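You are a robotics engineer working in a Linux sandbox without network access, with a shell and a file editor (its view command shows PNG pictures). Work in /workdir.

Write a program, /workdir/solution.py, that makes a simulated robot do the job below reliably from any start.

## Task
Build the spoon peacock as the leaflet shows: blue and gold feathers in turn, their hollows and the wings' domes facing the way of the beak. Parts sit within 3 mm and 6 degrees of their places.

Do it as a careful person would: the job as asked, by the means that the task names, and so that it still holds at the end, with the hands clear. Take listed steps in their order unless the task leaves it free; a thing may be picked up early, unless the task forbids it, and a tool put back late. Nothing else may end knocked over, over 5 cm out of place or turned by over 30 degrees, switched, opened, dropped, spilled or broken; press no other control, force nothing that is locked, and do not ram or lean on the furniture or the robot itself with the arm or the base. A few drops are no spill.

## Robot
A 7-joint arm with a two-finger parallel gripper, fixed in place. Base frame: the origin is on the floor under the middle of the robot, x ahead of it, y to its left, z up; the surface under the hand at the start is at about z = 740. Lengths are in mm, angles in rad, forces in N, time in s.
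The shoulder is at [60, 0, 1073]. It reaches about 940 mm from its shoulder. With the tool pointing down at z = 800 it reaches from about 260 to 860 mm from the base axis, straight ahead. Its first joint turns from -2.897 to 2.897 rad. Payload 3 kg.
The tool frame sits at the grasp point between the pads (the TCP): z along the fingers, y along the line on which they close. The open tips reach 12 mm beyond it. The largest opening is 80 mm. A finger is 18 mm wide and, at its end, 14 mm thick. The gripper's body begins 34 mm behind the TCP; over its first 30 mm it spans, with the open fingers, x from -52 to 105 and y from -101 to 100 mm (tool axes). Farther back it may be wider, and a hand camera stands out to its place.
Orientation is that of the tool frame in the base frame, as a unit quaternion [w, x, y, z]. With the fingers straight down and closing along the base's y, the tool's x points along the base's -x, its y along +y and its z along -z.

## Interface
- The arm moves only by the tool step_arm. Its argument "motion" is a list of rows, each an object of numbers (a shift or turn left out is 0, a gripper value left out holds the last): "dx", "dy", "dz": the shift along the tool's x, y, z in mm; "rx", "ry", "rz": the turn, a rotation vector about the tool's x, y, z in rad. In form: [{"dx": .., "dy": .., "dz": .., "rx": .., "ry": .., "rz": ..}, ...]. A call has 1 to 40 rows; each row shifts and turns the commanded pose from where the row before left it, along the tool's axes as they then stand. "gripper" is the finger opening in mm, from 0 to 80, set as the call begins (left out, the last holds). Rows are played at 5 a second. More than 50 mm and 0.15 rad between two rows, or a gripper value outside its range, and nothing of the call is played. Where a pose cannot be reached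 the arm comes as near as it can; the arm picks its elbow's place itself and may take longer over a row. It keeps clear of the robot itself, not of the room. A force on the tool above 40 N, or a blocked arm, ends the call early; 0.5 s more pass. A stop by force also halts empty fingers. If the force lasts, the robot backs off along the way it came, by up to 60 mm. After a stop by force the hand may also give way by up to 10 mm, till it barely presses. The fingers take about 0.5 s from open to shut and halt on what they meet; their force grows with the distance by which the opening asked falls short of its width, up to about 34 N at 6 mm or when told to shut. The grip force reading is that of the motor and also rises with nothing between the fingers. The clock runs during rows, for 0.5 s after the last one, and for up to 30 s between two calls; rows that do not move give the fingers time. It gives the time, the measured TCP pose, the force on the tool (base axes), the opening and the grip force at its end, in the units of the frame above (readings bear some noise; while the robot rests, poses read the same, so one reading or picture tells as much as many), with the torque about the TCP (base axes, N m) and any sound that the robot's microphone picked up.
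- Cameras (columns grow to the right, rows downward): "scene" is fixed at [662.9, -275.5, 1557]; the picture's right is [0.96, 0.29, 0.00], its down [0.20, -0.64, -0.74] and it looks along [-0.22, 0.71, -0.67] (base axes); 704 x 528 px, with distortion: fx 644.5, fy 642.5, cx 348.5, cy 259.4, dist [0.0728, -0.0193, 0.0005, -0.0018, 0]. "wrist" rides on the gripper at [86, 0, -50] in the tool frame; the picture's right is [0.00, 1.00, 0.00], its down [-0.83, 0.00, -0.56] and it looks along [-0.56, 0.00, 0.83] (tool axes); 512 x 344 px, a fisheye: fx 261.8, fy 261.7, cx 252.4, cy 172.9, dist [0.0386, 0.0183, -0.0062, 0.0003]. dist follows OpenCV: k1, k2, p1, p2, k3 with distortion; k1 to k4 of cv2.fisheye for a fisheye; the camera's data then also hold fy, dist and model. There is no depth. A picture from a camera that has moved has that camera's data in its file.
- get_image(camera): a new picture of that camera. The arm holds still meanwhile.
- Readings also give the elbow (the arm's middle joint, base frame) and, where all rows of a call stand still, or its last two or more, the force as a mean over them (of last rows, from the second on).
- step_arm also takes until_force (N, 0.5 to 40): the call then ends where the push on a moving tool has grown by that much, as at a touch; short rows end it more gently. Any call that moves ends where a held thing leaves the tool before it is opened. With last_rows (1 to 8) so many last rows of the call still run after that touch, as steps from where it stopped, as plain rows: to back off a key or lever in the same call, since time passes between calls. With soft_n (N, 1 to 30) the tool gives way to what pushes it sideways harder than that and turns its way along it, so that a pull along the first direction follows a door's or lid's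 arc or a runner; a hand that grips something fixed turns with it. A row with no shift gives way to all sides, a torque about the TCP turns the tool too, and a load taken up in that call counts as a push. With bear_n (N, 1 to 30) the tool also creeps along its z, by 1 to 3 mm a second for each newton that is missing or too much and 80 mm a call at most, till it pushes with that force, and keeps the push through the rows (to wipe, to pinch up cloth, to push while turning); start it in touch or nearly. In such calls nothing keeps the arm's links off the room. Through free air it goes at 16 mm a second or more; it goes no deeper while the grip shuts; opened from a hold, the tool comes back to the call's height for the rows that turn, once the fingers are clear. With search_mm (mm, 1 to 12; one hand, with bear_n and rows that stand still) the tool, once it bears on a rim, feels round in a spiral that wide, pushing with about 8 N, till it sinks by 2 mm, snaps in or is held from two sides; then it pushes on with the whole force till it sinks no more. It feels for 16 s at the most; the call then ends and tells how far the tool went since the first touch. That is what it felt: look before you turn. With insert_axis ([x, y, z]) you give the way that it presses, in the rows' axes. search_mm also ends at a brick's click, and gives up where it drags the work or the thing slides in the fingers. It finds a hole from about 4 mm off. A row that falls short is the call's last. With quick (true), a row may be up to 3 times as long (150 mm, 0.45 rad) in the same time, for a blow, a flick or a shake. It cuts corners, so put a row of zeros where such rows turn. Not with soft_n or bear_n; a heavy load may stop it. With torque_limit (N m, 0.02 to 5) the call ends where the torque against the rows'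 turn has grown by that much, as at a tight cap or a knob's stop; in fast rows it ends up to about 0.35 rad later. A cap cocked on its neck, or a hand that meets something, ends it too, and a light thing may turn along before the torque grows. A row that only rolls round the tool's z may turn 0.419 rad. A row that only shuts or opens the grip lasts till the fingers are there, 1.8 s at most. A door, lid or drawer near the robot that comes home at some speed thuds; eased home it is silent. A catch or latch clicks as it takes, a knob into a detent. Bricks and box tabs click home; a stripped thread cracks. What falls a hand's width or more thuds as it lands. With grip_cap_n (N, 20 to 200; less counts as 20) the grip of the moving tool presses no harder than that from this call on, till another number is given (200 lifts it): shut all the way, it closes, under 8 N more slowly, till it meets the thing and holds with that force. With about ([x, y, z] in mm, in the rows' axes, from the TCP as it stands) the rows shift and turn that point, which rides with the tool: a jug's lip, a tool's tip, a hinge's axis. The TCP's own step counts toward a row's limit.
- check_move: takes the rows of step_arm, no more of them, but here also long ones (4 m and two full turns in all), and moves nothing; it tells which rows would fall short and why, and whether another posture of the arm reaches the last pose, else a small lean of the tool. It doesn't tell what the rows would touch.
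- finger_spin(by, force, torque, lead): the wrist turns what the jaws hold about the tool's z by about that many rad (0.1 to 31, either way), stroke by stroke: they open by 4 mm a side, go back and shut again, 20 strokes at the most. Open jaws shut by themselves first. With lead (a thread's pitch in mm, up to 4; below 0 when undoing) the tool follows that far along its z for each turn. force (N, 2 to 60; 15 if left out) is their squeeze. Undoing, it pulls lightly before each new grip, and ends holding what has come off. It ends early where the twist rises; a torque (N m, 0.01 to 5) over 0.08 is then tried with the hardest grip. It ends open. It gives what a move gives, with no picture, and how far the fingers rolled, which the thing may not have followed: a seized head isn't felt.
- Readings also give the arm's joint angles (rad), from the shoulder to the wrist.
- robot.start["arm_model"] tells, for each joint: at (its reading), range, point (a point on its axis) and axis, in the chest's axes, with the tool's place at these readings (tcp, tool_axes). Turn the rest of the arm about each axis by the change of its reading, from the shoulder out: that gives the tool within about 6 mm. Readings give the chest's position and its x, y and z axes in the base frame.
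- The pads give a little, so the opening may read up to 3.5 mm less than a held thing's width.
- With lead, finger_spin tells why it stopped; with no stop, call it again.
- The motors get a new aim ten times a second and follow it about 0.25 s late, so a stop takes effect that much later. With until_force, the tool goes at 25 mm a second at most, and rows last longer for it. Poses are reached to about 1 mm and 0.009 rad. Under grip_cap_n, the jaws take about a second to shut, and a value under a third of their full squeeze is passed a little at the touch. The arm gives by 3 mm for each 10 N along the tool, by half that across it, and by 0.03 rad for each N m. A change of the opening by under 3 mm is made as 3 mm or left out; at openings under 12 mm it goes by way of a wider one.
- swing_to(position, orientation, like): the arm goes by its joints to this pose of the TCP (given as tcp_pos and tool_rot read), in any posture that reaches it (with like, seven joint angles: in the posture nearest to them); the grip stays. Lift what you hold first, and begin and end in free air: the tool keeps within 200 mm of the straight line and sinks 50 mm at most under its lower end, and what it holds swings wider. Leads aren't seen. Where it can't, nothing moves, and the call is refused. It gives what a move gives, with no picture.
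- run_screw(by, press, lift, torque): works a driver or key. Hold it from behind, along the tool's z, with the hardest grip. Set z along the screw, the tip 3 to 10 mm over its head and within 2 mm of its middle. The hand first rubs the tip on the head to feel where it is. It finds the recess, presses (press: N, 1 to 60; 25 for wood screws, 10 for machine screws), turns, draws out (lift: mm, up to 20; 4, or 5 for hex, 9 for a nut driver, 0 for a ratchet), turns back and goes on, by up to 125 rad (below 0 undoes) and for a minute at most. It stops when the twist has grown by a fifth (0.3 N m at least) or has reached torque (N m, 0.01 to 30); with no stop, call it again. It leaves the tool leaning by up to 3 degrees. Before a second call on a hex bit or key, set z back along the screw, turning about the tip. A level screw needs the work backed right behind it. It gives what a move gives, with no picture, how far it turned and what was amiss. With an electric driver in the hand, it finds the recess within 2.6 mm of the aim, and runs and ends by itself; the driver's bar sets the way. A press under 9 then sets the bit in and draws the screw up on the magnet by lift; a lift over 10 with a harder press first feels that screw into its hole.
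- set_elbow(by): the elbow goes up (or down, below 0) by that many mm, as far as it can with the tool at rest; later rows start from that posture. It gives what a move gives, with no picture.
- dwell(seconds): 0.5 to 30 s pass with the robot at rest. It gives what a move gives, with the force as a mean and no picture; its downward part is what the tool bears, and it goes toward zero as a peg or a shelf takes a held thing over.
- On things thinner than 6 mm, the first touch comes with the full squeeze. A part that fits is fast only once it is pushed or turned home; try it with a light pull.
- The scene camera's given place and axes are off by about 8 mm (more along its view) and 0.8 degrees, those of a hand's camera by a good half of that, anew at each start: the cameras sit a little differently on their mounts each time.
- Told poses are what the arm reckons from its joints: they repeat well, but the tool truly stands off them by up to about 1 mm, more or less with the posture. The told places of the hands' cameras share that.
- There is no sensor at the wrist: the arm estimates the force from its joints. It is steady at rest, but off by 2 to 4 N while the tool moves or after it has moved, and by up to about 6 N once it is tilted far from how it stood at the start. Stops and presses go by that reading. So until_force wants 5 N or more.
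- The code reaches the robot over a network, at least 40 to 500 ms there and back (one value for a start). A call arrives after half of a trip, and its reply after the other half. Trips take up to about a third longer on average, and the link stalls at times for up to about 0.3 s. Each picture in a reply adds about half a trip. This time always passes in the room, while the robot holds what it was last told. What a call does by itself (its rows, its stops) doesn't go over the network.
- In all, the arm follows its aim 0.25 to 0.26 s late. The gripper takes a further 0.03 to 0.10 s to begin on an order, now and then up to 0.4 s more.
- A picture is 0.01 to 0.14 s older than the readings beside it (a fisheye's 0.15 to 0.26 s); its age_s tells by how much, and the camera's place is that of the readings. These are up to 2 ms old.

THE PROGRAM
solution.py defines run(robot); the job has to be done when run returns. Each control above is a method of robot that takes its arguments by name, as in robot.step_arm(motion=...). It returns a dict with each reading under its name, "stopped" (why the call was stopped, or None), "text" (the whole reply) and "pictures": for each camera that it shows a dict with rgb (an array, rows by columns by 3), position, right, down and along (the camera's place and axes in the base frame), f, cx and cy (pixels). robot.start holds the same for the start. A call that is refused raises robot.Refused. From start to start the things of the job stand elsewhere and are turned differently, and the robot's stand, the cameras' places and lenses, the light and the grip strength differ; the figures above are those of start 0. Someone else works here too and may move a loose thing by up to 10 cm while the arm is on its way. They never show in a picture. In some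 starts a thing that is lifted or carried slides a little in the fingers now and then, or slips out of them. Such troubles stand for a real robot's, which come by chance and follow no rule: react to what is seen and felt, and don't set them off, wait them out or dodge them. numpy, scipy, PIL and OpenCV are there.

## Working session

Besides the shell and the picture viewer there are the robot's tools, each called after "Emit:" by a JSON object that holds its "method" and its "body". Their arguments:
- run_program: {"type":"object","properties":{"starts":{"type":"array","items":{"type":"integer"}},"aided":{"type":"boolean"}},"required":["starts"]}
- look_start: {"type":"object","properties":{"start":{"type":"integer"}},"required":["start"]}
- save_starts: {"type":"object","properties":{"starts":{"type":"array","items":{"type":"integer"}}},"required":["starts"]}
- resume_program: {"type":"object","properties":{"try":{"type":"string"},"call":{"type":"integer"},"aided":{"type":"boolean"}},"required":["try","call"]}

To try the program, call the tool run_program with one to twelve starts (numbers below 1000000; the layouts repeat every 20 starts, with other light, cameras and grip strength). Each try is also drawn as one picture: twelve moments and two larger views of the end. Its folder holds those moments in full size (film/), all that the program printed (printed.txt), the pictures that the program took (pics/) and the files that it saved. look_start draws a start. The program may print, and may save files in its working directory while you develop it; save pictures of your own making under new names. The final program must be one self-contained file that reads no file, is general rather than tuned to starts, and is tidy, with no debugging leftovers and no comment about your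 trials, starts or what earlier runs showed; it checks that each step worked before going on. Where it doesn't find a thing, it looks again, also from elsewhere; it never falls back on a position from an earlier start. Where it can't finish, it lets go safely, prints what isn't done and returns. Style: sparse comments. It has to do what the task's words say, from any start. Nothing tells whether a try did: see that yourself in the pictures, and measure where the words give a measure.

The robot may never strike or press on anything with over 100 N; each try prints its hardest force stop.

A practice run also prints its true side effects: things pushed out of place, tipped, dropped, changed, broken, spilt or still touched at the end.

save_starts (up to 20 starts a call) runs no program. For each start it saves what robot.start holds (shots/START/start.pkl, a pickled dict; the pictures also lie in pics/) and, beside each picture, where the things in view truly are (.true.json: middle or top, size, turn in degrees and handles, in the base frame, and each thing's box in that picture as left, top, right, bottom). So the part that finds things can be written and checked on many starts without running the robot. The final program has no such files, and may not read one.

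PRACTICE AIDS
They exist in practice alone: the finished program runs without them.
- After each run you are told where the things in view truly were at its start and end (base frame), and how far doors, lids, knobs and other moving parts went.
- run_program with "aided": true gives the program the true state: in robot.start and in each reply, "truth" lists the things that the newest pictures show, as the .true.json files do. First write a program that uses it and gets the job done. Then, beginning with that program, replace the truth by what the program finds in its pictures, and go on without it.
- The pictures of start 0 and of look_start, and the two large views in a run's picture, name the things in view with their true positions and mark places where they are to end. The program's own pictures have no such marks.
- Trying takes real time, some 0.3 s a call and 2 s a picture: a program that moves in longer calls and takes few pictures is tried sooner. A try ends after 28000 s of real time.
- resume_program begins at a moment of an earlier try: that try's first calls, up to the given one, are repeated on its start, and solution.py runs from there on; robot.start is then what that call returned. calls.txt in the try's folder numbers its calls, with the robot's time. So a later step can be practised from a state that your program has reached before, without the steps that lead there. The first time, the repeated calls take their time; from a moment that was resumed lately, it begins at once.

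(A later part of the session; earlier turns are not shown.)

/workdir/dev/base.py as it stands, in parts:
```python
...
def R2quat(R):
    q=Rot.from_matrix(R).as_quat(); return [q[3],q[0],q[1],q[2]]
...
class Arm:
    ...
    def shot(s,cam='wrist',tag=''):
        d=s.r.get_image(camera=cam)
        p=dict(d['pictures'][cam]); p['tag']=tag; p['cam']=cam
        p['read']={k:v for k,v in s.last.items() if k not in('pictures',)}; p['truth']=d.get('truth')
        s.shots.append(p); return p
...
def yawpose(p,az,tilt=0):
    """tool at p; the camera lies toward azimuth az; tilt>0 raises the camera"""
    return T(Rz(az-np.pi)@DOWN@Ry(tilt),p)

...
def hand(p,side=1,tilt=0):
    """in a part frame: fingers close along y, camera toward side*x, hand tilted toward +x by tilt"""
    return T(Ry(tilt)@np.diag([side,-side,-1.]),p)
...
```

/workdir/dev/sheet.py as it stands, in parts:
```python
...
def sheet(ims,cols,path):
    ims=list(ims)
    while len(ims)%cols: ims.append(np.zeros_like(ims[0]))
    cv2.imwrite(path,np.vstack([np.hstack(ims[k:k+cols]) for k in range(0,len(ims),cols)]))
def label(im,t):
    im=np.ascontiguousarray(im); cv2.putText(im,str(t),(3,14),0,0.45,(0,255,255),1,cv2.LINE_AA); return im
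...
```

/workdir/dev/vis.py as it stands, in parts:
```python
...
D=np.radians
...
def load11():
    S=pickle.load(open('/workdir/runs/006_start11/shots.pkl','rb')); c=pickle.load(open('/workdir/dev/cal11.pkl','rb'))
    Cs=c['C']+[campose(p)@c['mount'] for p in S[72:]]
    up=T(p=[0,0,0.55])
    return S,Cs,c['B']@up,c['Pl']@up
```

```bash
cd /workdir; ls; ls dev runs; cat solution.py; head -c 6000 runs/008_start11/printed.txt
```

```text
dev
pics
runs
shots
solution.py
start0
v
dev:
__pycache__
ba11.py
base.py
body.py
cal11.pkl
shapefit.py
sheet.py
vis.py

runs:
002_start3
003_start3
004_start18
005_start11
006_start11
007_start0
008_start11
import sys; sys.path.insert(0,'/workdir/dev')
from vis import *
def run(robot):
    a=Arm2(robot); S,C,B,Pl=load11(); del S
    K=T(Rz(D(-67)),[293,524,740.5])@T(p=[0.72,35.05,0])@T(Rz(D(.11)))
    def tr(*names):
        t=a.shot()['truth']; print([(x['name'],x['centre'],x['yaw'],x['tilt']) for x in t if any(n in x['name'] for n in names)])
    G=Pl@hand90([0,-16,68],0,-1)
    a.swing(up(G,150)); a.grip(50); a.go(G); a.rep('at pins'); a.grip(0); tr('plinth')
    a.go(up(G,6),step=3); a.last=robot.dwell(seconds=1); a.rep('lifted'); tr('plinth')
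    P2=T(Rz(D(-55)),Pl[:3,3]+[5,12,0]); G2=P2@inv(Pl)@G
    a.go(up(G2,6),turn=.06); a.rep('turned'); tr('plinth')
    a.go(G2,step=2); a.rep('down'); a.grip(50); tr('plinth'); a.go(up(G2,120))
    for az in (170,215,260): a.go(yawpose(app(P2,[0,0,130]),D(az))); a.shot(tag='plinth')
    g=hand([0,0,38],-1); F=B@T(p=[45,70,50])
    a.swing(up(F@g,100)); a.grip(24); a.go(F@g); a.shot(tag='fan pre'); a.grip(0); a.shot(tag='fan held')
    a.go(up(F@g,60),step=15); a.rep('fan up'); a.shot(tag='fan up')
    F2=P2@T(p=[0,38,68])
    a.swing(up(F2@g,100)); a.go(up(F2@g,33)); a.shot(tag='fan over')
    a.go(up(F2@g,-2),step=5,until_force=8); a.rep('fan in'); print(app(inv(F2@g),a.pose()[:3,3])); a.grip(24); tr('fan','plinth'); a.go(up(F2@g,60))
    for j,(x,ang,side) in enumerate(((50,36,-1),(0,0,-1),(-50,-36,1))):
        E=K@T(Rx(D(-3.15)),[x,-40.4,4]); g=hand([0,2.5,(116,108,122)[j]],side)
        a.swing(up(E@g,60)); a.grip(24); a.go(E@g); a.shot(tag='f pre'); a.grip(0); a.shot(tag='f held'); tr('gold')
        a.go(E@T(p=[0,0,25])@g,step=8); a.rep('f up'); a.go(up(a.cmd,110)); a.shot(tag='f up'); a.shot('scene'); tr('gold')
        E2=lambda r: F2@T(Ry(D(ang)))@T(p=[0,0,r])@g
        a.swing(up(E2(90),40)); a.go(E2(90),E2(58)); a.shot(tag='f over'); tr('gold')
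        a.go(E2(15),step=5,until_force=6); a.rep('f in'); print(app(inv(E2(0)),a.pose()[:3,3])); a.shot(tag='f in')
        a.grip(24); tr('gold','fan','plinth'); a.go(a.cmd@T(p=[0,0,-60])); a.shot(tag='f left'); a.go(up(a.cmd,40))
    pickle.dump(a.shots,open('shots.pkl','wb'))
swing 0.84 [ 0.71  0.14  0.01  2.2  -0.    0.8  -1.57] [ 0.69  0.14  0.02  2.19 -0.01  0.81 -1.56] [-0.5  0.   0.8]
grip 50 None err [ 0.   0.4 -0.5] F [0.4, 0.2, 0.2] M [-0.07, -0.06, -0.06] open 50.2 0.1 []
at pins None err [-0.  -0.6  0.2] F [-0.4, -0.1, -0.1] M [0.04, -0.22, -0.03] open 50.2 0.0 []
grip 0 None err [-0.1 -0.   0.3] F [-0.2, -0.3, -0.2] M [0.18, 0.0, 0.08] open 30.0 22.8 []
[('peacock plinth', [484.0, 348.0, 780.0], -139.0, 0)]
lifted None err [-0.3 -0.3  2.8] F [0.2, 0.2, -8.8] M [0.22, -0.02, -0.16] open 30.0 22.7 []
[('peacock plinth', [484.0, 348.0, 783.0], -139.0, 0)]
turned None err [-0.4 -0.4  0.1] F [0.5, 0.6, -8.7] M [-0.15, 0.11, 0.01] open 30.0 23.0 []
[('peacock plinth', [489.0, 359.0, 786.0], -55.0, 0)]
down None err [-0.  -0.4  0.3] F [0.4, 0.8, -7.7] M [-0.06, -0.01, -0.06] open 30.0 23.4 []
grip 50 None err [-0.1 -0.2  0.4] F [0.1, 0.4, -0.1] M [0.07, -0.22, -0.13] open 50.2 0.0 []
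[('peacock plinth', [490.0, 360.0, 780.0], -55.0, 0)]
swing 0.99 [ 0.41  0.31 -0.18  2.05  0.08  0.79  0.98] [ 0.38  0.31 -0.15  2.04  0.07  0.79  0.99] [ 0.7  0.  -0.1]
grip 24 None err [-0.6  0.5  0.1] F [0.5, 1.0, 0.3] M [-0.04, 0.03, 0.07] open 23.9 0.0 []
grip 0 None err [ 0.   0.1 -0. ] F [-0.3, 0.9, 0.9] M [0.09, -0.02, 0.06] open 0.0 17.8 []
fan up None err [-0.5 -0.   0.5] F [1.5, 0.3, -0.4] M [0.17, 0.1, -0.04] open 0.0 18.0 []
swing 0.61 [ 1.27  0.35 -0.61  2.01  0.27  0.85  1.47] [ 1.29  0.36 -0.63  2.01  0.27  0.86  1.47] [-0.6  0.5 -0.4]
fan in None err [-0.1  0.4 -0.2] F [0.4, 0.2, 1.3] M [-0.08, -0.15, 0.14] open 0.0 17.9 []
[-0.08   0.362  1.75 ]
grip 24 None err [-0.2  0.3 -0.4] F [0.4, 0.2, 1.2] M [-0.08, -0.16, 0.15] open 23.9 0.1 []
[('peacock plinth', [490.0, 360.0, 780.0], -55.0, 0), ('tail fan', [640.0, 123.0, 803.0], -45.0, 0)]
swing 0.37 [ 2.26  0.63 -1.26  2.15  0.78  0.99  1.71] [ 2.24  0.6  -1.23  2.15  0.74  0.96  1.73] [ 0.4 -0.2  0. ]
grip 24 None err [-0.2  0.4 -0. ] F [0.3, -0.3, -0.4] M [0.07, 0.03, -0.05] open 23.9 0.1 []
grip 0 None err [-0.   0.2  0.4] F [-0.5, 0.6, -0.7] M [-0.15, -0.15, 0.02] open 6.5 22.9 []
[('gold feather', [273.0, 570.0, 812.0], -67.0, 3), ('gold feather', [293.0, 524.0, 812.0], -67.0, 3), ('gold feather', [313.0, 478.0, 812.0], -67.0, 4)]
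f up None err [ 0.3 -0.2  0.6] F [0.7, 0.5, -0.8] M [-0.12, -0.07, -0.12] open 6.5 22.7 []
[('gold feather', [273.0, 570.0, 812.0], -67.0, 3), ('gold feather', [293.0, 524.0, 812.0], -67.0, 3), ('gold feather', [314.0, 478.0, 947.0], -67.0, 4)]
Traceback (most recent call last):
  File "solution.py", line 26, in run
    a.swing(up(E2(90),40)); a.go(E2(90),E2(58)); a.shot(tag='f over'); tr('gold')
    ~~~~~~~^^^^^^^^^^^^^^^
  File "/workdir/dev/base.py", line 114, in swing
    s.last=s.r.swing_to(position=[float(v) for v in G[:3,3]],orientation=[float(v) for v in R2quat(G[:3,:3])],like=[float(v) for v in best[1]]); s.cmd=G.copy()
           ~~~~~~~~~~~~^^^^^^^^^^^^^^^^^^^^^^^^^^^^^^^^^^^^^^^^^^^^^^^^^^^^^^^^^^^^^^^^^^^^^^^^^^^^^^^^^^^^^^^^^^^^^^^^^^^^^^^^^^^^^^^^^^^^^^^^
Refused: it found no way there; nothing moved
```

```bash
cd /workdir; cat dev/base.py; cat dev/vis.py; cat dev/sheet.py
```

```text
import numpy as np, cv2, time, pickle, os, sys
from scipy.spatial.transform import Rotation as Rot

def unit(v):
    v=np.asarray(v,float); return v/np.linalg.norm(v)
def quat2R(q): return Rot.from_quat([q[1],q[2],q[3],q[0]]).as_matrix()
def R2quat(R):
    q=Rot.from_matrix(R).as_quat(); return [q[3],q[0],q[1],q[2]]
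def rv(v): return Rot.from_rotvec(np.asarray(v,float)).as_matrix()
def logR(R): return Rot.from_matrix(R).as_rotvec()
def Rz(a): return rv([0,0,a])
def Ry(a): return rv([0,a,0])
def Rx(a): return rv([a,0,0])
def T(R=np.eye(3),p=(0,0,0)):
    M=np.eye(4); M[:3,:3]=R; M[:3,3]=p; return M
def inv(M): return T(M[:3,:3].T,-M[:3,:3].T@M[:3,3])
def app(M,P): return np.asarray(P,float)@M[:3,:3].T+M[:3,3]
DOWN=np.diag([-1.,1,-1])
CAM=T(np.array([[0,1,0],[-0.8275,0,-0.5615],[-0.5615,0,0.8275]]).T,[86,0,-50])

class Kin:
    def __init__(s,start):
        m=start['arm_model']; c=np.array(start['chest position'])
        s.q0=np.array(m['at']); s.rng=np.array(m['range']); s.pt=np.array(m['point'])+c
        s.ax=np.array([unit(a) for a in m['axis']])
        u,_,vt=np.linalg.svd(np.array(m['tool_axes']).T)
        s.M=T(u@vt,np.array(m['tcp'])+c)
    def fk(s,q):
        G=np.eye(4); A=[];P=[]
        for i in range(7):
            A.append(G[:3,:3]@s.ax[i]); P.append(app(G,s.pt[i]))
            R=rv(s.ax[i]*(q[i]-s.q0[i])); G=G@T(R,s.pt[i]-R@s.pt[i])
        return G@s.M,np.array(A),np.array(P)

class Arm:
    def __init__(s,robot):
        s.r=robot; s.last=robot.start; s.cmd=s.pose(); s.shots=[]
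    def pose(s,d=None):
        d=d or s.last
        return T(quat2R(d['tool_rot']),d['tcp_pos'])
    def rows(s,A,B,step=40,turn=0.12):
        w=logR(A[:3,:3].T@B[:3,:3]); d=B[:3,3]-A[:3,3]
        n=max(1,int(np.ceil(max(np.linalg.norm(d)/step,np.linalg.norm(w)/turn))))
        out=[];R=A[:3,:3]
        for i in range(n):
            e=R.T@d/n
            out.append(dict(dx=e[0],dy=e[1],dz=e[2],rx=w[0]/n,ry=w[1]/n,rz=w[2]/n)); R=R@rv(w/n)
        return [{k:float(v) for k,v in r.items()} for r in out]
    def go(s,*Bs,step=40,turn=0.12,**kw):
        A=s.cmd; rows=[]
        for B in Bs:
            rows+=s.rows(A,B,step,turn); A=B
        for i in range(0,len(rows),40):
            s.last=s.r.step_arm(motion=rows[i:i+40],**kw)
            if s.last['stopped']: break
        P=s.pose(); s.cmd=P if s.last['stopped'] else A
        s.err=(P[:3,3]-A[:3,3],logR(P[:3,:3]@A[:3,:3].T))
        return s.last
    def shot(s,cam='wrist',tag=''):
        d=s.r.get_image(camera=cam)
        p=dict(d['pictures'][cam]); p['tag']=tag; p['cam']=cam
        p['read']={k:v for k,v in s.last.items() if k not in('pictures',)}; p['truth']=d.get('truth')
        s.shots.append(p); return p
def camview(target,dist,az,el,roll=0):
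    """camera looks at target from azimuth az (direction from target to camera), elevation el"""
    z=-np.array([np.cos(el)*np.cos(az),np.cos(el)*np.sin(az),np.sin(el)])
    x=np.array([np.sin(az),-np.cos(az),0.]); y=np.cross(z,x)
    C=T(np.c_[x,y,z]@Rz(roll),np.array(target)-z*dist)
    return C@inv(CAM)

def campose(p): return T(np.c_[p['right'],p['down'],p['along']],p['position'])
def rays(p,uv):
    uv=np.asarray(uv,float).reshape(-1,1,2); K=np.array([[p['f'],0,p['cx']],[0,p['fy'],p['cy']],[0,0,1]])
    if p['model']=='fisheye': n=cv2.fisheye.undistortPoints(uv,K,np.array(p['dist'],float))
    else: n=cv2.undistortPoints(uv,K,np.array(p['dist'],float))
    n=n.reshape(-1,2); return np.c_[n,np.ones(len(n))]
def onplane(p,uv,z,C=None):
    C=campose(p) if C is None else C
    d=rays(p,uv)@C[:3,:3].T
    return C[:3,3]+d*((z-C[2,3])/d[:,2])[:,None]
def proj(p,P,C=None):
    C=campose(p) if C is None else C
    X=(np.asarray(P,float)-C[:3,3])@C[:3,:3]; k=p['dist']
    if p['model']=='fisheye':
        r=np.hypot(X[...,0],X[...,1])+1e-9; th=np.arctan2(r,X[...,2]); t2=th*th
        s=th*(1+t2*(k[0]+t2*(k[1]+t2*(k[2]+t2*k[3]))))/r
        x,y=X[...,0]*s,X[...,1]*s
    else:
        a,b=X[...,0]/X[...,2],X[...,1]/X[...,2]; r2=a*a+b*b; s=1+r2*(k[0]+r2*(k[1]+r2*k[4]))
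        x=a*s+2*k[2]*a*b+k[3]*(r2+2*a*a); y=b*s+k[2]*(r2+2*b*b)+2*k[3]*a*b
    return np.stack([p['f']*x+p['cx'],p['fy']*y+p['cy']],-1)

def yawpose(p,az,tilt=0):
    """tool at p; the camera lies toward azimuth az; tilt>0 raises the camera"""
    return T(Rz(az-np.pi)@DOWN@Ry(tilt),p)

def ik(kin,G,q0,n=60):
    q=np.array(q0,float); lo,hi=kin.rng.T; mid=(lo+hi)/2; half=(hi-lo)/2
    for it in range(n):
        F,A,P=kin.fk(q); e=np.r_[(G[:3,3]-F[:3,3])/300,logR(G[:3,:3]@F[:3,:3].T)]
        J=np.vstack([np.cross(A,F[:3,3]-P).T/300,A.T]); Jp=J.T@np.linalg.inv(J@J.T+1e-3*np.eye(6))
        u=(q-mid)/half; g=-(u**5)*1.0; g[2]-=0.15*q[2]
        d=Jp@e+((np.eye(7)-Jp@J)@g if it<n-8 else 0); q=np.clip(q+d*min(1,0.4/np.abs(d).max()),lo,hi)
    return q,np.linalg.norm(e)
class Arm2(Arm):
    def __init__(s,robot):
        super().__init__(robot); s.kin=Kin(robot.start)
    def swing(s,G):
        az=np.arctan2(G[1,3],G[0,3]-60); best=None
        for j7 in (-2.5,-.8,1.2):
            q,e=ik(s.kin,G,[az,0.2,0,2,0,0.8,j7]); lo,hi=s.kin.rng.T
            m=np.minimum(q-lo,hi-q).min()-100*e
            if best is None or m>best[0]: best=(m,q)
        s.last=s.r.swing_to(position=[float(v) for v in G[:3,3]],orientation=[float(v) for v in R2quat(G[:3,:3])],like=[float(v) for v in best[1]]); s.cmd=G.copy()
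        print('swing',np.round(best[0],2),best[1].round(2),np.round(s.last['joint angles'],2),(s.pose()[:3,3]-G[:3,3]).round(1))
    def grip(s,g,**kw):
        s.last=s.r.step_arm(motion=[{}]*4,gripper=g,**kw); s.rep(f'grip {g}')
    def rep(s,tag):
        P=s.pose(); print(tag,s.last['stopped'],'err',(inv(s.cmd)@P)[:3,3].round(1),'F',s.last['force'],'M',s.last['moment'],'open',s.last['opening'],s.last['grasp_force'],[v for k,v in s.last.items() if 'sound' in k])
def up(G,h): return T(p=[0,0,h])@G
def hand(p,side=1,tilt=0):
    """in a part frame: fingers close along y, camera toward side*x, hand tilted toward +x by tilt"""
    return T(Ry(tilt)@np.diag([side,-side,-1.]),p)
def hand90(p,lean=0,side=1):
    """fingers close along x, camera in front (side 1), hand leaning to the front"""
    return T(Rx(lean)@Rz(-np.pi/2*side)@np.diag([1,-1,-1.]),p)
import sys; sys.path.insert(0,'/workdir/dev')
from sheet import *
from scipy.spatial import ConvexHull
np.set_printoptions(precision=3,suppress=True,linewidth=200)
D=np.radians
def box(x,y,z,M=np.eye(4)):
    return app(M,[(a,b,c) for a in x for b in y for c in z])
def lathe(prof,M=np.eye(4),n=24):
    a=np.arange(n)*2*np.pi/n
    return app(M,[(r*np.cos(t),r*np.sin(t),z) for r,z in prof for t in a])
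def egg(r,M=np.eye(4),n=24):
    h=np.linspace(-np.pi/2,np.pi/2,n//2+1)
    return app(M,lathe(list(zip(np.cos(h)+1e-4,np.sin(h))),n=n)*r)
def rod(a,b,r,n=12):
    a,b=np.array(a,float),np.array(b,float); z=unit(b-a); x=unit(np.cross(z,[.3,.5,.8]))
    return lathe([(r,0),(r,np.linalg.norm(b-a))],T(np.c_[x,np.cross(z,x),z],a),n)

class Model:
    def __init__(s,solids=(),loops=(),step=2.0,crease=0.7):
        s.planes=[]; E=[]; s.names=[]
        for k,V in enumerate(solids):
            h=ConvexHull(V); eq=h.equations
            s.planes.append(eq[np.unique(eq.round(4),axis=0,return_index=True)[1]])
            for f,(tri,nb) in enumerate(zip(h.simplices,h.neighbors)):
                for j in range(3):
                    g=nb[j]; c=eq[f,:3]@eq[g,:3]
                    if g>f and c<0.99999:
                        a,b=np.delete(tri,j); E.append((V[a],V[b],eq[f,:3],eq[g,:3],c<crease,k))
        for k,(V,n) in enumerate(loops):
            for a,b in zip(V,np.roll(V,-1,0)): E.append((a,b,n,n,True,len(solids)+k))
        P=[];s.edges=E
        for e,(a,b,n0,n1,c,k) in enumerate(E):
            L=np.linalg.norm(b-a)
            if L<1e-2: continue
            m=max(1,int(L/step))
            for t in (np.arange(m)+.5)/m: P.append(np.r_[a+(b-a)*t,(b-a)/L,n0,n1,c,k,e,L/m])
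        P=np.array(P); keep=np.ones(len(P),bool)
        for k,pl in enumerate(s.planes):
            keep&=((P[:,:3]@pl[:,:3].T+pl[:,3]).max(1)>-0.02)|(P[:,13]==k)
        P=P[keep]
        s.P,s.t,s.n0,s.n1=P[:,:3],P[:,3:6],P[:,6:9],P[:,9:12]; s.crease=P[:,12]>0; s.solid=P[:,13].astype(int); s.edge=P[:,14].astype(int); s.len=P[:,15]
    def hides(s,P,eye,own=None):
        out=np.zeros(len(P),bool)
        for k,pl in enumerate(s.planes):
            a=P@pl[:,:3].T+pl[:,3]+0.05; b=pl[:,:3]@eye+pl[:,3]+0.05
            with np.errstate(divide='ignore',invalid='ignore'): t=a/(a-b)
            lo=np.where(b<a,t,0).max(1); hi=np.where(b>a,t,1).min(1)
            h=np.maximum(lo,0)<np.minimum(hi,1)
            out|=h if own is None else h&(own!=k)
        return out
    def seen(s,eye):
        d=eye-s.P; d/=np.linalg.norm(d,axis=1)[:,None]
        a,b=(s.n0*d).sum(1),(s.n1*d).sum(1)
        i=np.flatnonzero(((a>0)!=(b>0))|(s.crease&(a>0.1)&(b>0.1)))
        return i[~s.hides(s.P[i],eye,s.solid[i])]

def grad(p):
    if 'g' not in p:
        im=cv2.GaussianBlur(p['rgb'].astype(np.float32),(0,0),0.6)
        p['g']=(cv2.Sobel(im,-1,1,0)/8,cv2.Sobel(im,-1,0,1)/8)
    return p['g']
def sample(im,uv):
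    sh=uv.shape[:-1]; m=uv.reshape(len(uv),-1,2).astype(np.float32)
    return cv2.remap(im,m[...,0],m[...,1],cv2.INTER_CUBIC,borderMode=cv2.BORDER_REPLICATE).reshape(sh+im.shape[2:])
def measure(p,C,P,t,reach):
    """strongest edge near each model point: pixel, normal, strength"""
    u=proj(p,P,C); d=proj(p,P+0.1*t,C)-u; L=np.linalg.norm(d,axis=1); d/=L[:,None]+1e-9; n=np.c_[-d[:,1],d[:,0]]
    o=np.arange(-reach-.5,reach+.51,0.5)
    q=u[:,None,None]+o[None,:,None,None]*n[:,None,None]+np.array([-1,0,1])[None,None,:,None]*d[:,None,None]
    gx,gy=grad(p)
    g=(sample(gx,q)*n[:,0,None,None,None]+sample(gy,q)*n[:,1,None,None,None]).mean(2)
    m=np.linalg.norm(g,axis=2)
    pk=(m[:,1:-1]>=m[:,:-2])&(m[:,1:-1]>m[:,2:])
    sc=np.where(pk,np.sqrt(m[:,1:-1])*np.exp(-0.5*(o[1:-1]/(0.7*reach))**2),0)
    j=sc.argmax(1)+1; r=np.arange(len(j)); a,b,c=m[r,j-1],m[r,j],m[r,j+1]
    off=o[j]+0.25*(a-c)/np.minimum(a-2*b+c,-1e-6)
    h,w=p['rgb'].shape[:2]
    ok=(sc.max(1)>0)&(u[:,0]>3)&(u[:,1]>3)&(u[:,0]<w-4)&(u[:,1]<h-4)
    return u+np.clip(off,-reach-1,reach+1)[:,None]*n,n,np.where(ok,b,0)
def dT(x): return T(rv(x[3:6]),x[:3])
def overlay(p,C,items,target,half,n=400,gain=1.0,dots=True):
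    im=zoom(p,target,half,n,C,gain)
    z=np.array(target,float)-C[:3,3]; d=np.linalg.norm(z); z/=d
    x=-C[:3,0]; x=unit(x-z*(x@z)); y=np.cross(z,x)
    for m,M in items:
        i=m.seen(app(inv(M),C[:3,3])); Q=app(M,m.P[i])-C[:3,3]
        uv=np.c_[Q@x,Q@y]/(Q@z)[:,None]*d/half*(n-1)/2+(n-1)/2
        for u in uv[(abs(uv-n/2)<n).all(1)]: cv2.circle(im,(int(u[0]*16),int(u[1]*16)),12,(0,255,0),-1,cv2.LINE_AA,4)
    return im

def rectify(p,C,M,xr,yr,s=10,tick=5,gain=1.0,gamma=1.0):
    """picture laid on the xy plane of M, y up"""
    xs=np.arange(xr[0],xr[1],1/s); ys=np.arange(yr[1],yr[0],-1/s); u,v=np.meshgrid(xs,ys)
    m=proj(p,app(M,np.stack([u,v,0*u],-1)),C).astype(np.float32)
    im=cv2.remap(p['rgb'][...,::-1],m[...,0],m[...,1],cv2.INTER_CUBIC)
    im=np.clip(255*(im/255.*gain)**gamma,0,255).astype(np.uint8)
    for x in np.arange(np.ceil(xr[0]/tick)*tick,xr[1],tick):
        a=int(round((x-xr[0])*s))
        if abs(x%(2*tick))<1e-6: cv2.putText(im,f'{x:g}',(a-8,im.shape[0]-3),0,0.35,(0,255,255),1)
        for y in np.arange(np.ceil(yr[0]/tick)*tick,yr[1],tick):
            b=int(round((yr[1]-y)*s)); cv2.circle(im,(a,b),1,(0,255,0),-1)
    for y in np.arange(np.ceil(yr[0]/tick)*tick,yr[1],tick):
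        if abs(y%(2*tick))<1e-6: cv2.putText(im,f'{y:g}',(1,int((yr[1]-y)*s)+4),0,0.35,(0,255,255),1)
    return im
XZ=T(Rx(np.pi/2)); YZ=T(np.array([[0,0,1],[1,0,0],[0,1,0.]]))
def load11():
    S=pickle.load(open('/workdir/runs/006_start11/shots.pkl','rb')); c=pickle.load(open('/workdir/dev/cal11.pkl','rb'))
    Cs=c['C']+[campose(p)@c['mount'] for p in S[72:]]
    up=T(p=[0,0,0.55])
    return S,Cs,c['B']@up,c['Pl']@up
import sys; sys.path.insert(0,'/workdir/dev')
from base import *
def sheet(ims,cols,path):
    ims=list(ims)
    while len(ims)%cols: ims.append(np.zeros_like(ims[0]))
    cv2.imwrite(path,np.vstack([np.hstack(ims[k:k+cols]) for k in range(0,len(ims),cols)]))
def label(im,t):
    im=np.ascontiguousarray(im); cv2.putText(im,str(t),(3,14),0,0.45,(0,255,255),1,cv2.LINE_AA); return im
def zoom(p,target,half,n=400,C=None,gain=1.0):
    """upright pinhole crop round a 3D point"""
    C=campose(p) if C is None else C
    z=np.array(target,float)-C[:3,3]; d=np.linalg.norm(z); z/=d
    x=-C[:3,0]; x=unit(x-z*(x@z)); y=np.cross(z,x)
    g=np.linspace(-half,half,n); u,v=np.meshgrid(g,g)
    P=np.array(target)+u[...,None]*x+v[...,None]*y
    m=proj(p,P,C).astype(np.float32)
    im=cv2.remap(p['rgb'][...,::-1],m[...,0],m[...,1],cv2.INTER_CUBIC)
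    return np.clip(im*gain,0,255).astype(np.uint8)
```

```bash
cd /workdir; ls runs/008_start11 runs/008_start11/*/; cat runs/008_start11/calls.txt | cut -c1-260; cat dev/shapefit.py; cat dev/ba11.py
```

```text
runs/008_start11:
calls.txt
film
film.png
pics
printed.txt
solution.py

runs/008_start11/film/:
00_0s.png
01_6s.png
02_11s.png
03_23s.png
04_29s.png
05_38s.png
06_44s.png
07_50s.png
08_56s.png
09_67s.png
10_67s.png
11_68s.png

runs/008_start11/pics/:
000_scene.json
000_scene.png
000_wrist.json
000_wrist.png
006_wrist.json
006_wrist.png
010_wrist.json
010_wrist.png
013_wrist.json
013_wrist.png
016_wrist.json
016_wrist.png
020_wrist.json
020_wrist.png
023_wrist.json
023_wrist.png
025_wrist.json
025_wrist.png
030_wrist.json
030_wrist.png
033_wrist.json
033_wrist.png
035_wrist.json
035_wrist.png
039_wrist.json
039_wrist.png
042_wrist.json
042_wrist.png
049_wrist.json
049_wrist.png
051_wrist.json
051_wrist.png
052_wrist.json
052_wrist.png
056_wrist.json
056_wrist.png
057_scene.json
057_scene.png
058_wrist.json
058_wrist.png
1 3.0 s swing_to
2 4.8 s step_arm
3 6.4 s step_arm
4 8.1 s step_arm
5 8.4 s get_image
6 9.7 s step_arm
7 11.4 s dwell
8 11.8 s get_image
9 17.8 s step_arm
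10 18.1 s get_image
11 19.5 s step_arm
12 21.3 s step_arm
13 21.5 s get_image
14 23.0 s step_arm
15 27.2 s step_arm
16 27.5 s get_image
17 29.3 s step_arm
18 29.6 s get_image
19 30.7 s step_arm
20 30.9 s get_image
21 38.2 s swing_to
22 40.0 s step_arm
23 41.5 s step_arm
24 41.8 s get_image
25 43.6 s step_arm
26 43.9 s get_image
27 45.5 s step_arm
28 45.8 s get_image
29 48.5 s swing_to
30 49.6 s step_arm
31 49.9 s get_image
32 52.2 s step_arm
33 54.0 s step_arm
34 54.3 s get_image
35 55.6 s step_arm
36 58.1 s swing_to
37 59.7 s step_arm
38 60.9 s step_arm
39 61.1 s get_image
40 63.0 s step_arm
41 63.3 s get_image
42 63.6 s get_image
43 65.3 s step_arm
44 66.7 s step_arm
45 66.9 s get_image
46 67.3 s get_image
47 67.7 s get_image
import sys; sys.path.insert(0,'/workdir/dev')
from vis import *
def flat(spec):
    so,lo=spec
    return np.vstack([np.asarray(v,float) for v in so]+[np.asarray(v,float) for v,n in lo])
def shapefit(build,par,views,fixed=(),reaches=(4,3,2,1.5,1.5),step=1.0,mask=None,others=(),minw=2.5,viewfree=False):
    """build(par)->(solids,loops) in the base frame"""
    names=[k for k in par if k not in fixed]; x0=np.array([par[k] for k in names],float); x=x0.copy()
    mk=lambda x:{**par,**dict(zip(names,x))}
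    for reach in reaches:
        spec=build(mk(x)); V=flat(spec); m=Model(*spec,step=step)
        from scipy.spatial import cKDTree
        offs=np.cumsum([0]+[len(v) for v in spec[0]]+[len(v) for v,n in spec[1]])
        near=lambda a,k: offs[k]+np.argmin(((V[offs[k]:offs[k+1]]-a)**2).sum(1))
        ea=np.array([near(e[0],e[5]) for e in m.edges])[m.edge]; eb=np.array([near(e[1],e[5]) for e in m.edges])[m.edge]
        t=(np.linalg.norm(m.P-V[ea],axis=1)/np.linalg.norm(V[eb]-V[ea],axis=1))[:,None]
        pts=lambda x:(lambda V:V[ea]*(1-t)+V[eb]*t)(flat(build(mk(x))))
        obs=[]
        for p,C in views:
            i=m.seen(C[:3,3])
            for om in others: i=i[~om.hides(m.P[i],C[:3,3])]
            if not len(i): continue
            u,n,w=measure(p,C,m.P[i],m.t[i],reach)
            if mask is not None:
                ui=np.clip(u.round().astype(int),0,[511,343]); w[mask[ui[:,1],ui[:,0]]>0]=0
            ok=w>minw; obs.append((p,C,i[ok],u[ok],n[ok],m.len[i][ok]/step*np.minimum(w[ok]/8,1)))
        W=np.concatenate([o[5] for o in obs])
        def f(x):
            P=pts(x); return np.concatenate([((proj(p,P[i],C)-u)*n).sum(1) for p,C,i,u,n,w in obs])
        for k in range(3):
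            r=f(x); J=np.array([(f(x+1e-3*e)-r)/1e-3 for e in np.eye(len(x))]).T
            w=W/(1+(r/(0.3*reach))**2)**2; H=J.T@(J*w[:,None])+np.eye(len(x))*0.3
            x=x-np.linalg.solve(H,J.T@(w*r)+0.3*(x-x0))
    sd=np.sqrt(np.diag(np.linalg.inv(H)))
    print(len(r),np.median(abs(r)).round(2),' '.join(f'{k}={v:.2f}'+('?' if s>0.3 else '') for k,v,s in zip(names,x,sd)))
    return mk(x)
def place(spec,M):
    return [app(M,v) for v in spec[0]],[(app(M,v),M[:3,:3]@n) for v,n in spec[1]]
def pose(q): return T(rv(D([q.get('rx',0),q.get('ry',0),0]))@Rz(D(q.get('rz',0))),[q.get('x',0),q.get('y',0),q.get('z',0)])
def rect(a,b,z,M=np.eye(4)): return app(M,[(-a,-b,z),(a,-b,z),(a,b,z),(-a,b,z)]),M[:3,2]
def ring(r,z,M=np.eye(4)): return lathe([(r,z)],M),M[:3,2]
def pm(a): return (-a,a)
def show(build,par,views,target,half,n=380,cols=4,path='/workdir/v/a.png',gain=1.2):
    m=Model(*build(par),step=1.2)
    sheet([overlay(p,C,[(m,np.eye(4))],target,half,n,gain) for p,C in views],cols,path)
def near(S,C,t,d): return [(p,c) for p,c in zip(S,C) if np.linalg.norm(c[:3,3]-t)<d]
import sys; sys.path.insert(0,'/workdir/dev')
from vis import *
from scipy.optimize import least_squares
S=pickle.load(open('/workdir/runs/006_start11/shots.pkl','rb'))[:72]
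B0=T(Rz(D(-45)),[635,140,740])@T(p=[-45,-70,0])
P0=T(Rz(D(-139)),[484,347,740])
med=np.std([cv2.GaussianBlur(p['rgb'][...,0].astype(np.float32),(0,0),1) for p in S],0)
mask=cv2.dilate(cv2.morphologyEx((med<19).astype(np.uint8),cv2.MORPH_OPEN,np.ones((5,5))),np.ones((13,13))); mask[:200]=0
t=(np.arange(30)+.5)/15-1; t=t*0.94
U=np.vstack([np.c_[t,t*0+s] for s in(-1,1)]+[np.c_[t*0+s,t] for s in(-1,1)]); TT=np.vstack([np.tile([1,0,0.],(60,1)),np.tile([0,1,0.],(60,1))])
def pts(x):
    B=B0@T(Rz(x[8]),[x[6],x[7],0]); Pl=P0@T(Rz(x[14]),[x[12],x[13],0])
    return np.vstack([app(B,np.c_[U*x[9:11]/2,np.full(120,x[11])]),app(Pl,np.c_[U*x[15:17]/2,np.full(120,x[17])])]),np.vstack([TT@B[:3,:3].T,TT@Pl[:3,:3].T])
x=np.r_[np.zeros(6),0,0,0,210,200,20,0,0,0,140,110,24,np.zeros(4)]
V=np.zeros((len(S),6))
def cam(i,x,v): return campose(S[i])@dT(v)@dT(x[:6])
def pp(p,x):
    q=dict(p); q['f']=p['f']+x[18]; q['fy']=p['fy']+x[18]; q['cx']=p['cx']+x[19]; q['cy']=p['cy']+x[20]; q['dist']=p['dist']+np.r_[x[21],0,0,0]; return q
free=int(sys.argv[1])
for it,reach in enumerate((14,10,6,4,3,2,2,2,2)):
    P,Tn=pts(x); obs=[]
    for i,p in enumerate(S):
        grad(p); u,n,w=measure(pp(p,x),cam(i,x,V[i]),P,Tn,reach)
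        ui=np.clip(u.round().astype(int),0,[511,343]); w[mask[ui[:,1],ui[:,0]]>0]=0
        obs.append((u,n,w>2.5))
    for k in range(3):
        H=np.zeros((22+6*len(S),)*2); g=np.zeros(len(H)); R=[]
        for i,(p,(u,n,ok)) in enumerate(zip(S,obs)):
            f=lambda y:((proj(pp(p,y),pts(y)[0],cam(i,y,y[22:]))-u)*n).sum(1)[ok]
            y=np.r_[x,V[i]]; r=f(y); J=np.array([(f(y+1e-4*e)-r)/1e-4 for e in np.eye(28)]).T
            w=1/(1+(r/(0.15*reach))**2)**2/0.5**2; idx=np.r_[:22,22+6*i:28+6*i]
            H[np.ix_(idx,idx)]+=J.T@(J*w[:,None]); g[idx]+=J.T@(w*r); R+=list(r)
        pr=np.r_[np.zeros(18),[1e-3 if free else 1e8]*4,np.tile(np.r_[[1/.3**2]*3,[1/.0015**2]*3]*(1 if it>3 else 100),len(S))]
        H+=np.diag(pr+1e-9); g+=pr*np.r_[x,V.ravel()]
        d=-np.linalg.solve(H,g); x=x+d[:22]; V=V+d[22:].reshape(-1,6)
    print(reach,len(R),np.median(np.abs(R)).round(3))
print(x[:3],np.degrees(x[3:6]),x[6:12],x[12:18],x[18:]); print(V.std(0)*[1,1,1,1e3,1e3,1e3])
print(np.sqrt(np.diag(np.linalg.inv(H)))[:22])
if not free: pickle.dump(dict(C=[cam(i,x,V[i]) for i in range(len(S))],mount=dT(x[:6]),B=B0@T(Rz(x[8]),[x[6],x[7],0]),Pl=P0@T(Rz(x[14]),[x[12],x[13],0]),mask=mask),open('/workdir/dev/cal11.pkl','wb'))
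```

View /workdir/start0/pics/000_scene.png

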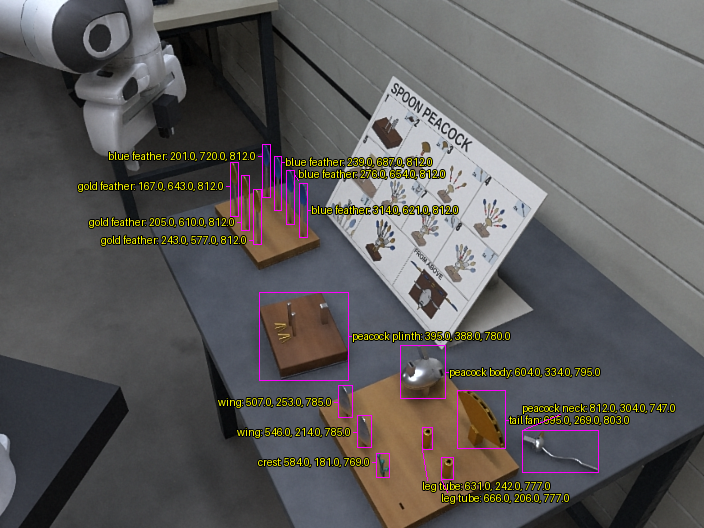

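View /workdir/runs/008_start11/film.png

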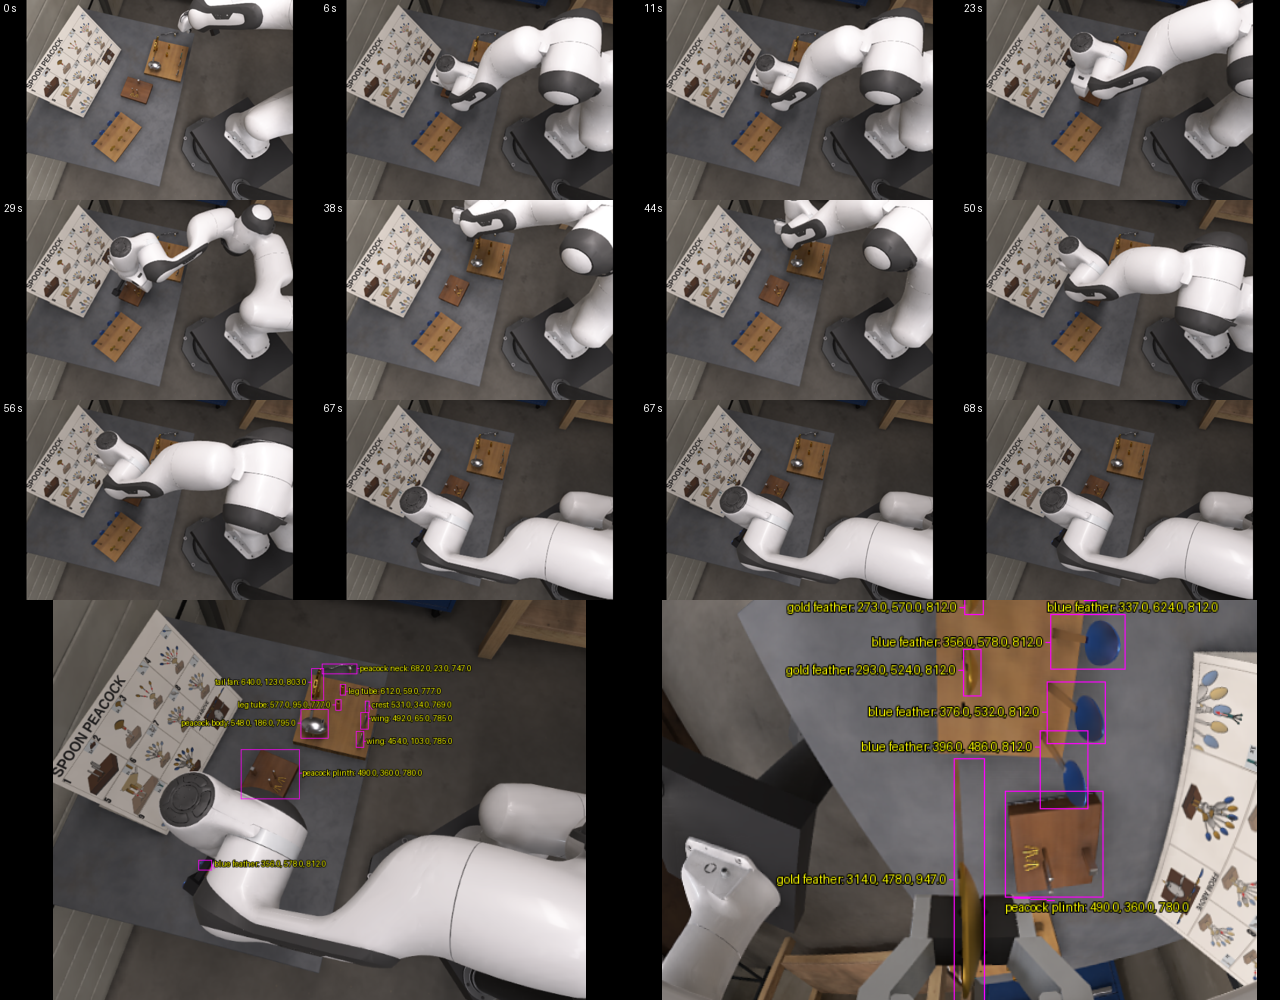

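```bash
cd /workdir; python -c "
import sys; sys.path.insert(0,'dev')
from sheet import *
import json,glob
fs=sorted(glob.glob('runs/008_start11/pics/*wrist.png'))[1:13]
for f in fs: print(f,json.load(open(f[:-4]+'.json'))['position'])
sheet([label(cv2.imread(f),f[-13:]) for f in fs],3,'v/a.png')"
```

```text
runs/008_start11/pics/006_wrist.png [531.6, 294.2, 859.3]
runs/008_start11/pics/010_wrist.png [531.8, 294.4, 862.6]
runs/008_start11/pics/013_wrist.png [547.7, 399.3, 865.7]
runs/008_start11/pics/016_wrist.png [548.4, 399.6, 859.4]
runs/008_start11/pics/020_wrist.png [449.4, 433.3, 945.0]
runs/008_start11/pics/023_wrist.png [450.4, 433.0, 944.8]
runs/008_start11/pics/025_wrist.png [450.4, 433.0, 944.8]
runs/008_start11/pics/030_wrist.png [576.4, 201.3, 907.6]
runs/008_start11/pics/033_wrist.png [576.5, 201.4, 907.7]
runs/008_start11/pics/035_wrist.png [577.0, 201.1, 939.3]
runs/008_start11/pics/039_wrist.png [472.7, 451.3, 930.2]
runs/008_start11/pics/042_wrist.png [472.6, 451.9, 895.6]
```

```bash
cd /workdir; cat > solution.py <<'EOF'
import sys; sys.path.insert(0,'/workdir/dev')
from vis import *
def run(robot):
    st=pickle.load(open('/workdir/shots/11/start.pkl','rb'))
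    a=Arm(robot); S,C,B,Pl=load11(); del S
    def tr():
        t=a.shot('scene')['truth']; print([(x['name'],x['centre'],x['yaw']) for x in t if any(n in x['name'] for n in ('fan','leaflet','block','body'))])
    P2=T(Rz(D(-55)),Pl[:3,3]+[5,12,0]); tr()
    for az in (170,215,260):
        r=a.go(yawpose(app(P2,[0,0,130]),D(az))); print(r['text']); tr()
    g=hand([0,0,38],-1); G=up(B@T(p=[45,70,50])@g,100)
    r=robot.swing_to(position=[float(v) for v in G[:3,3]],orientation=[float(v) for v in R2quat(G[:3,:3])],like=[0.41,0.31,-0.18,2.05,0.08,0.79,0.98]); print(r['text']); tr()
EOF
```

```text
(no output)
```

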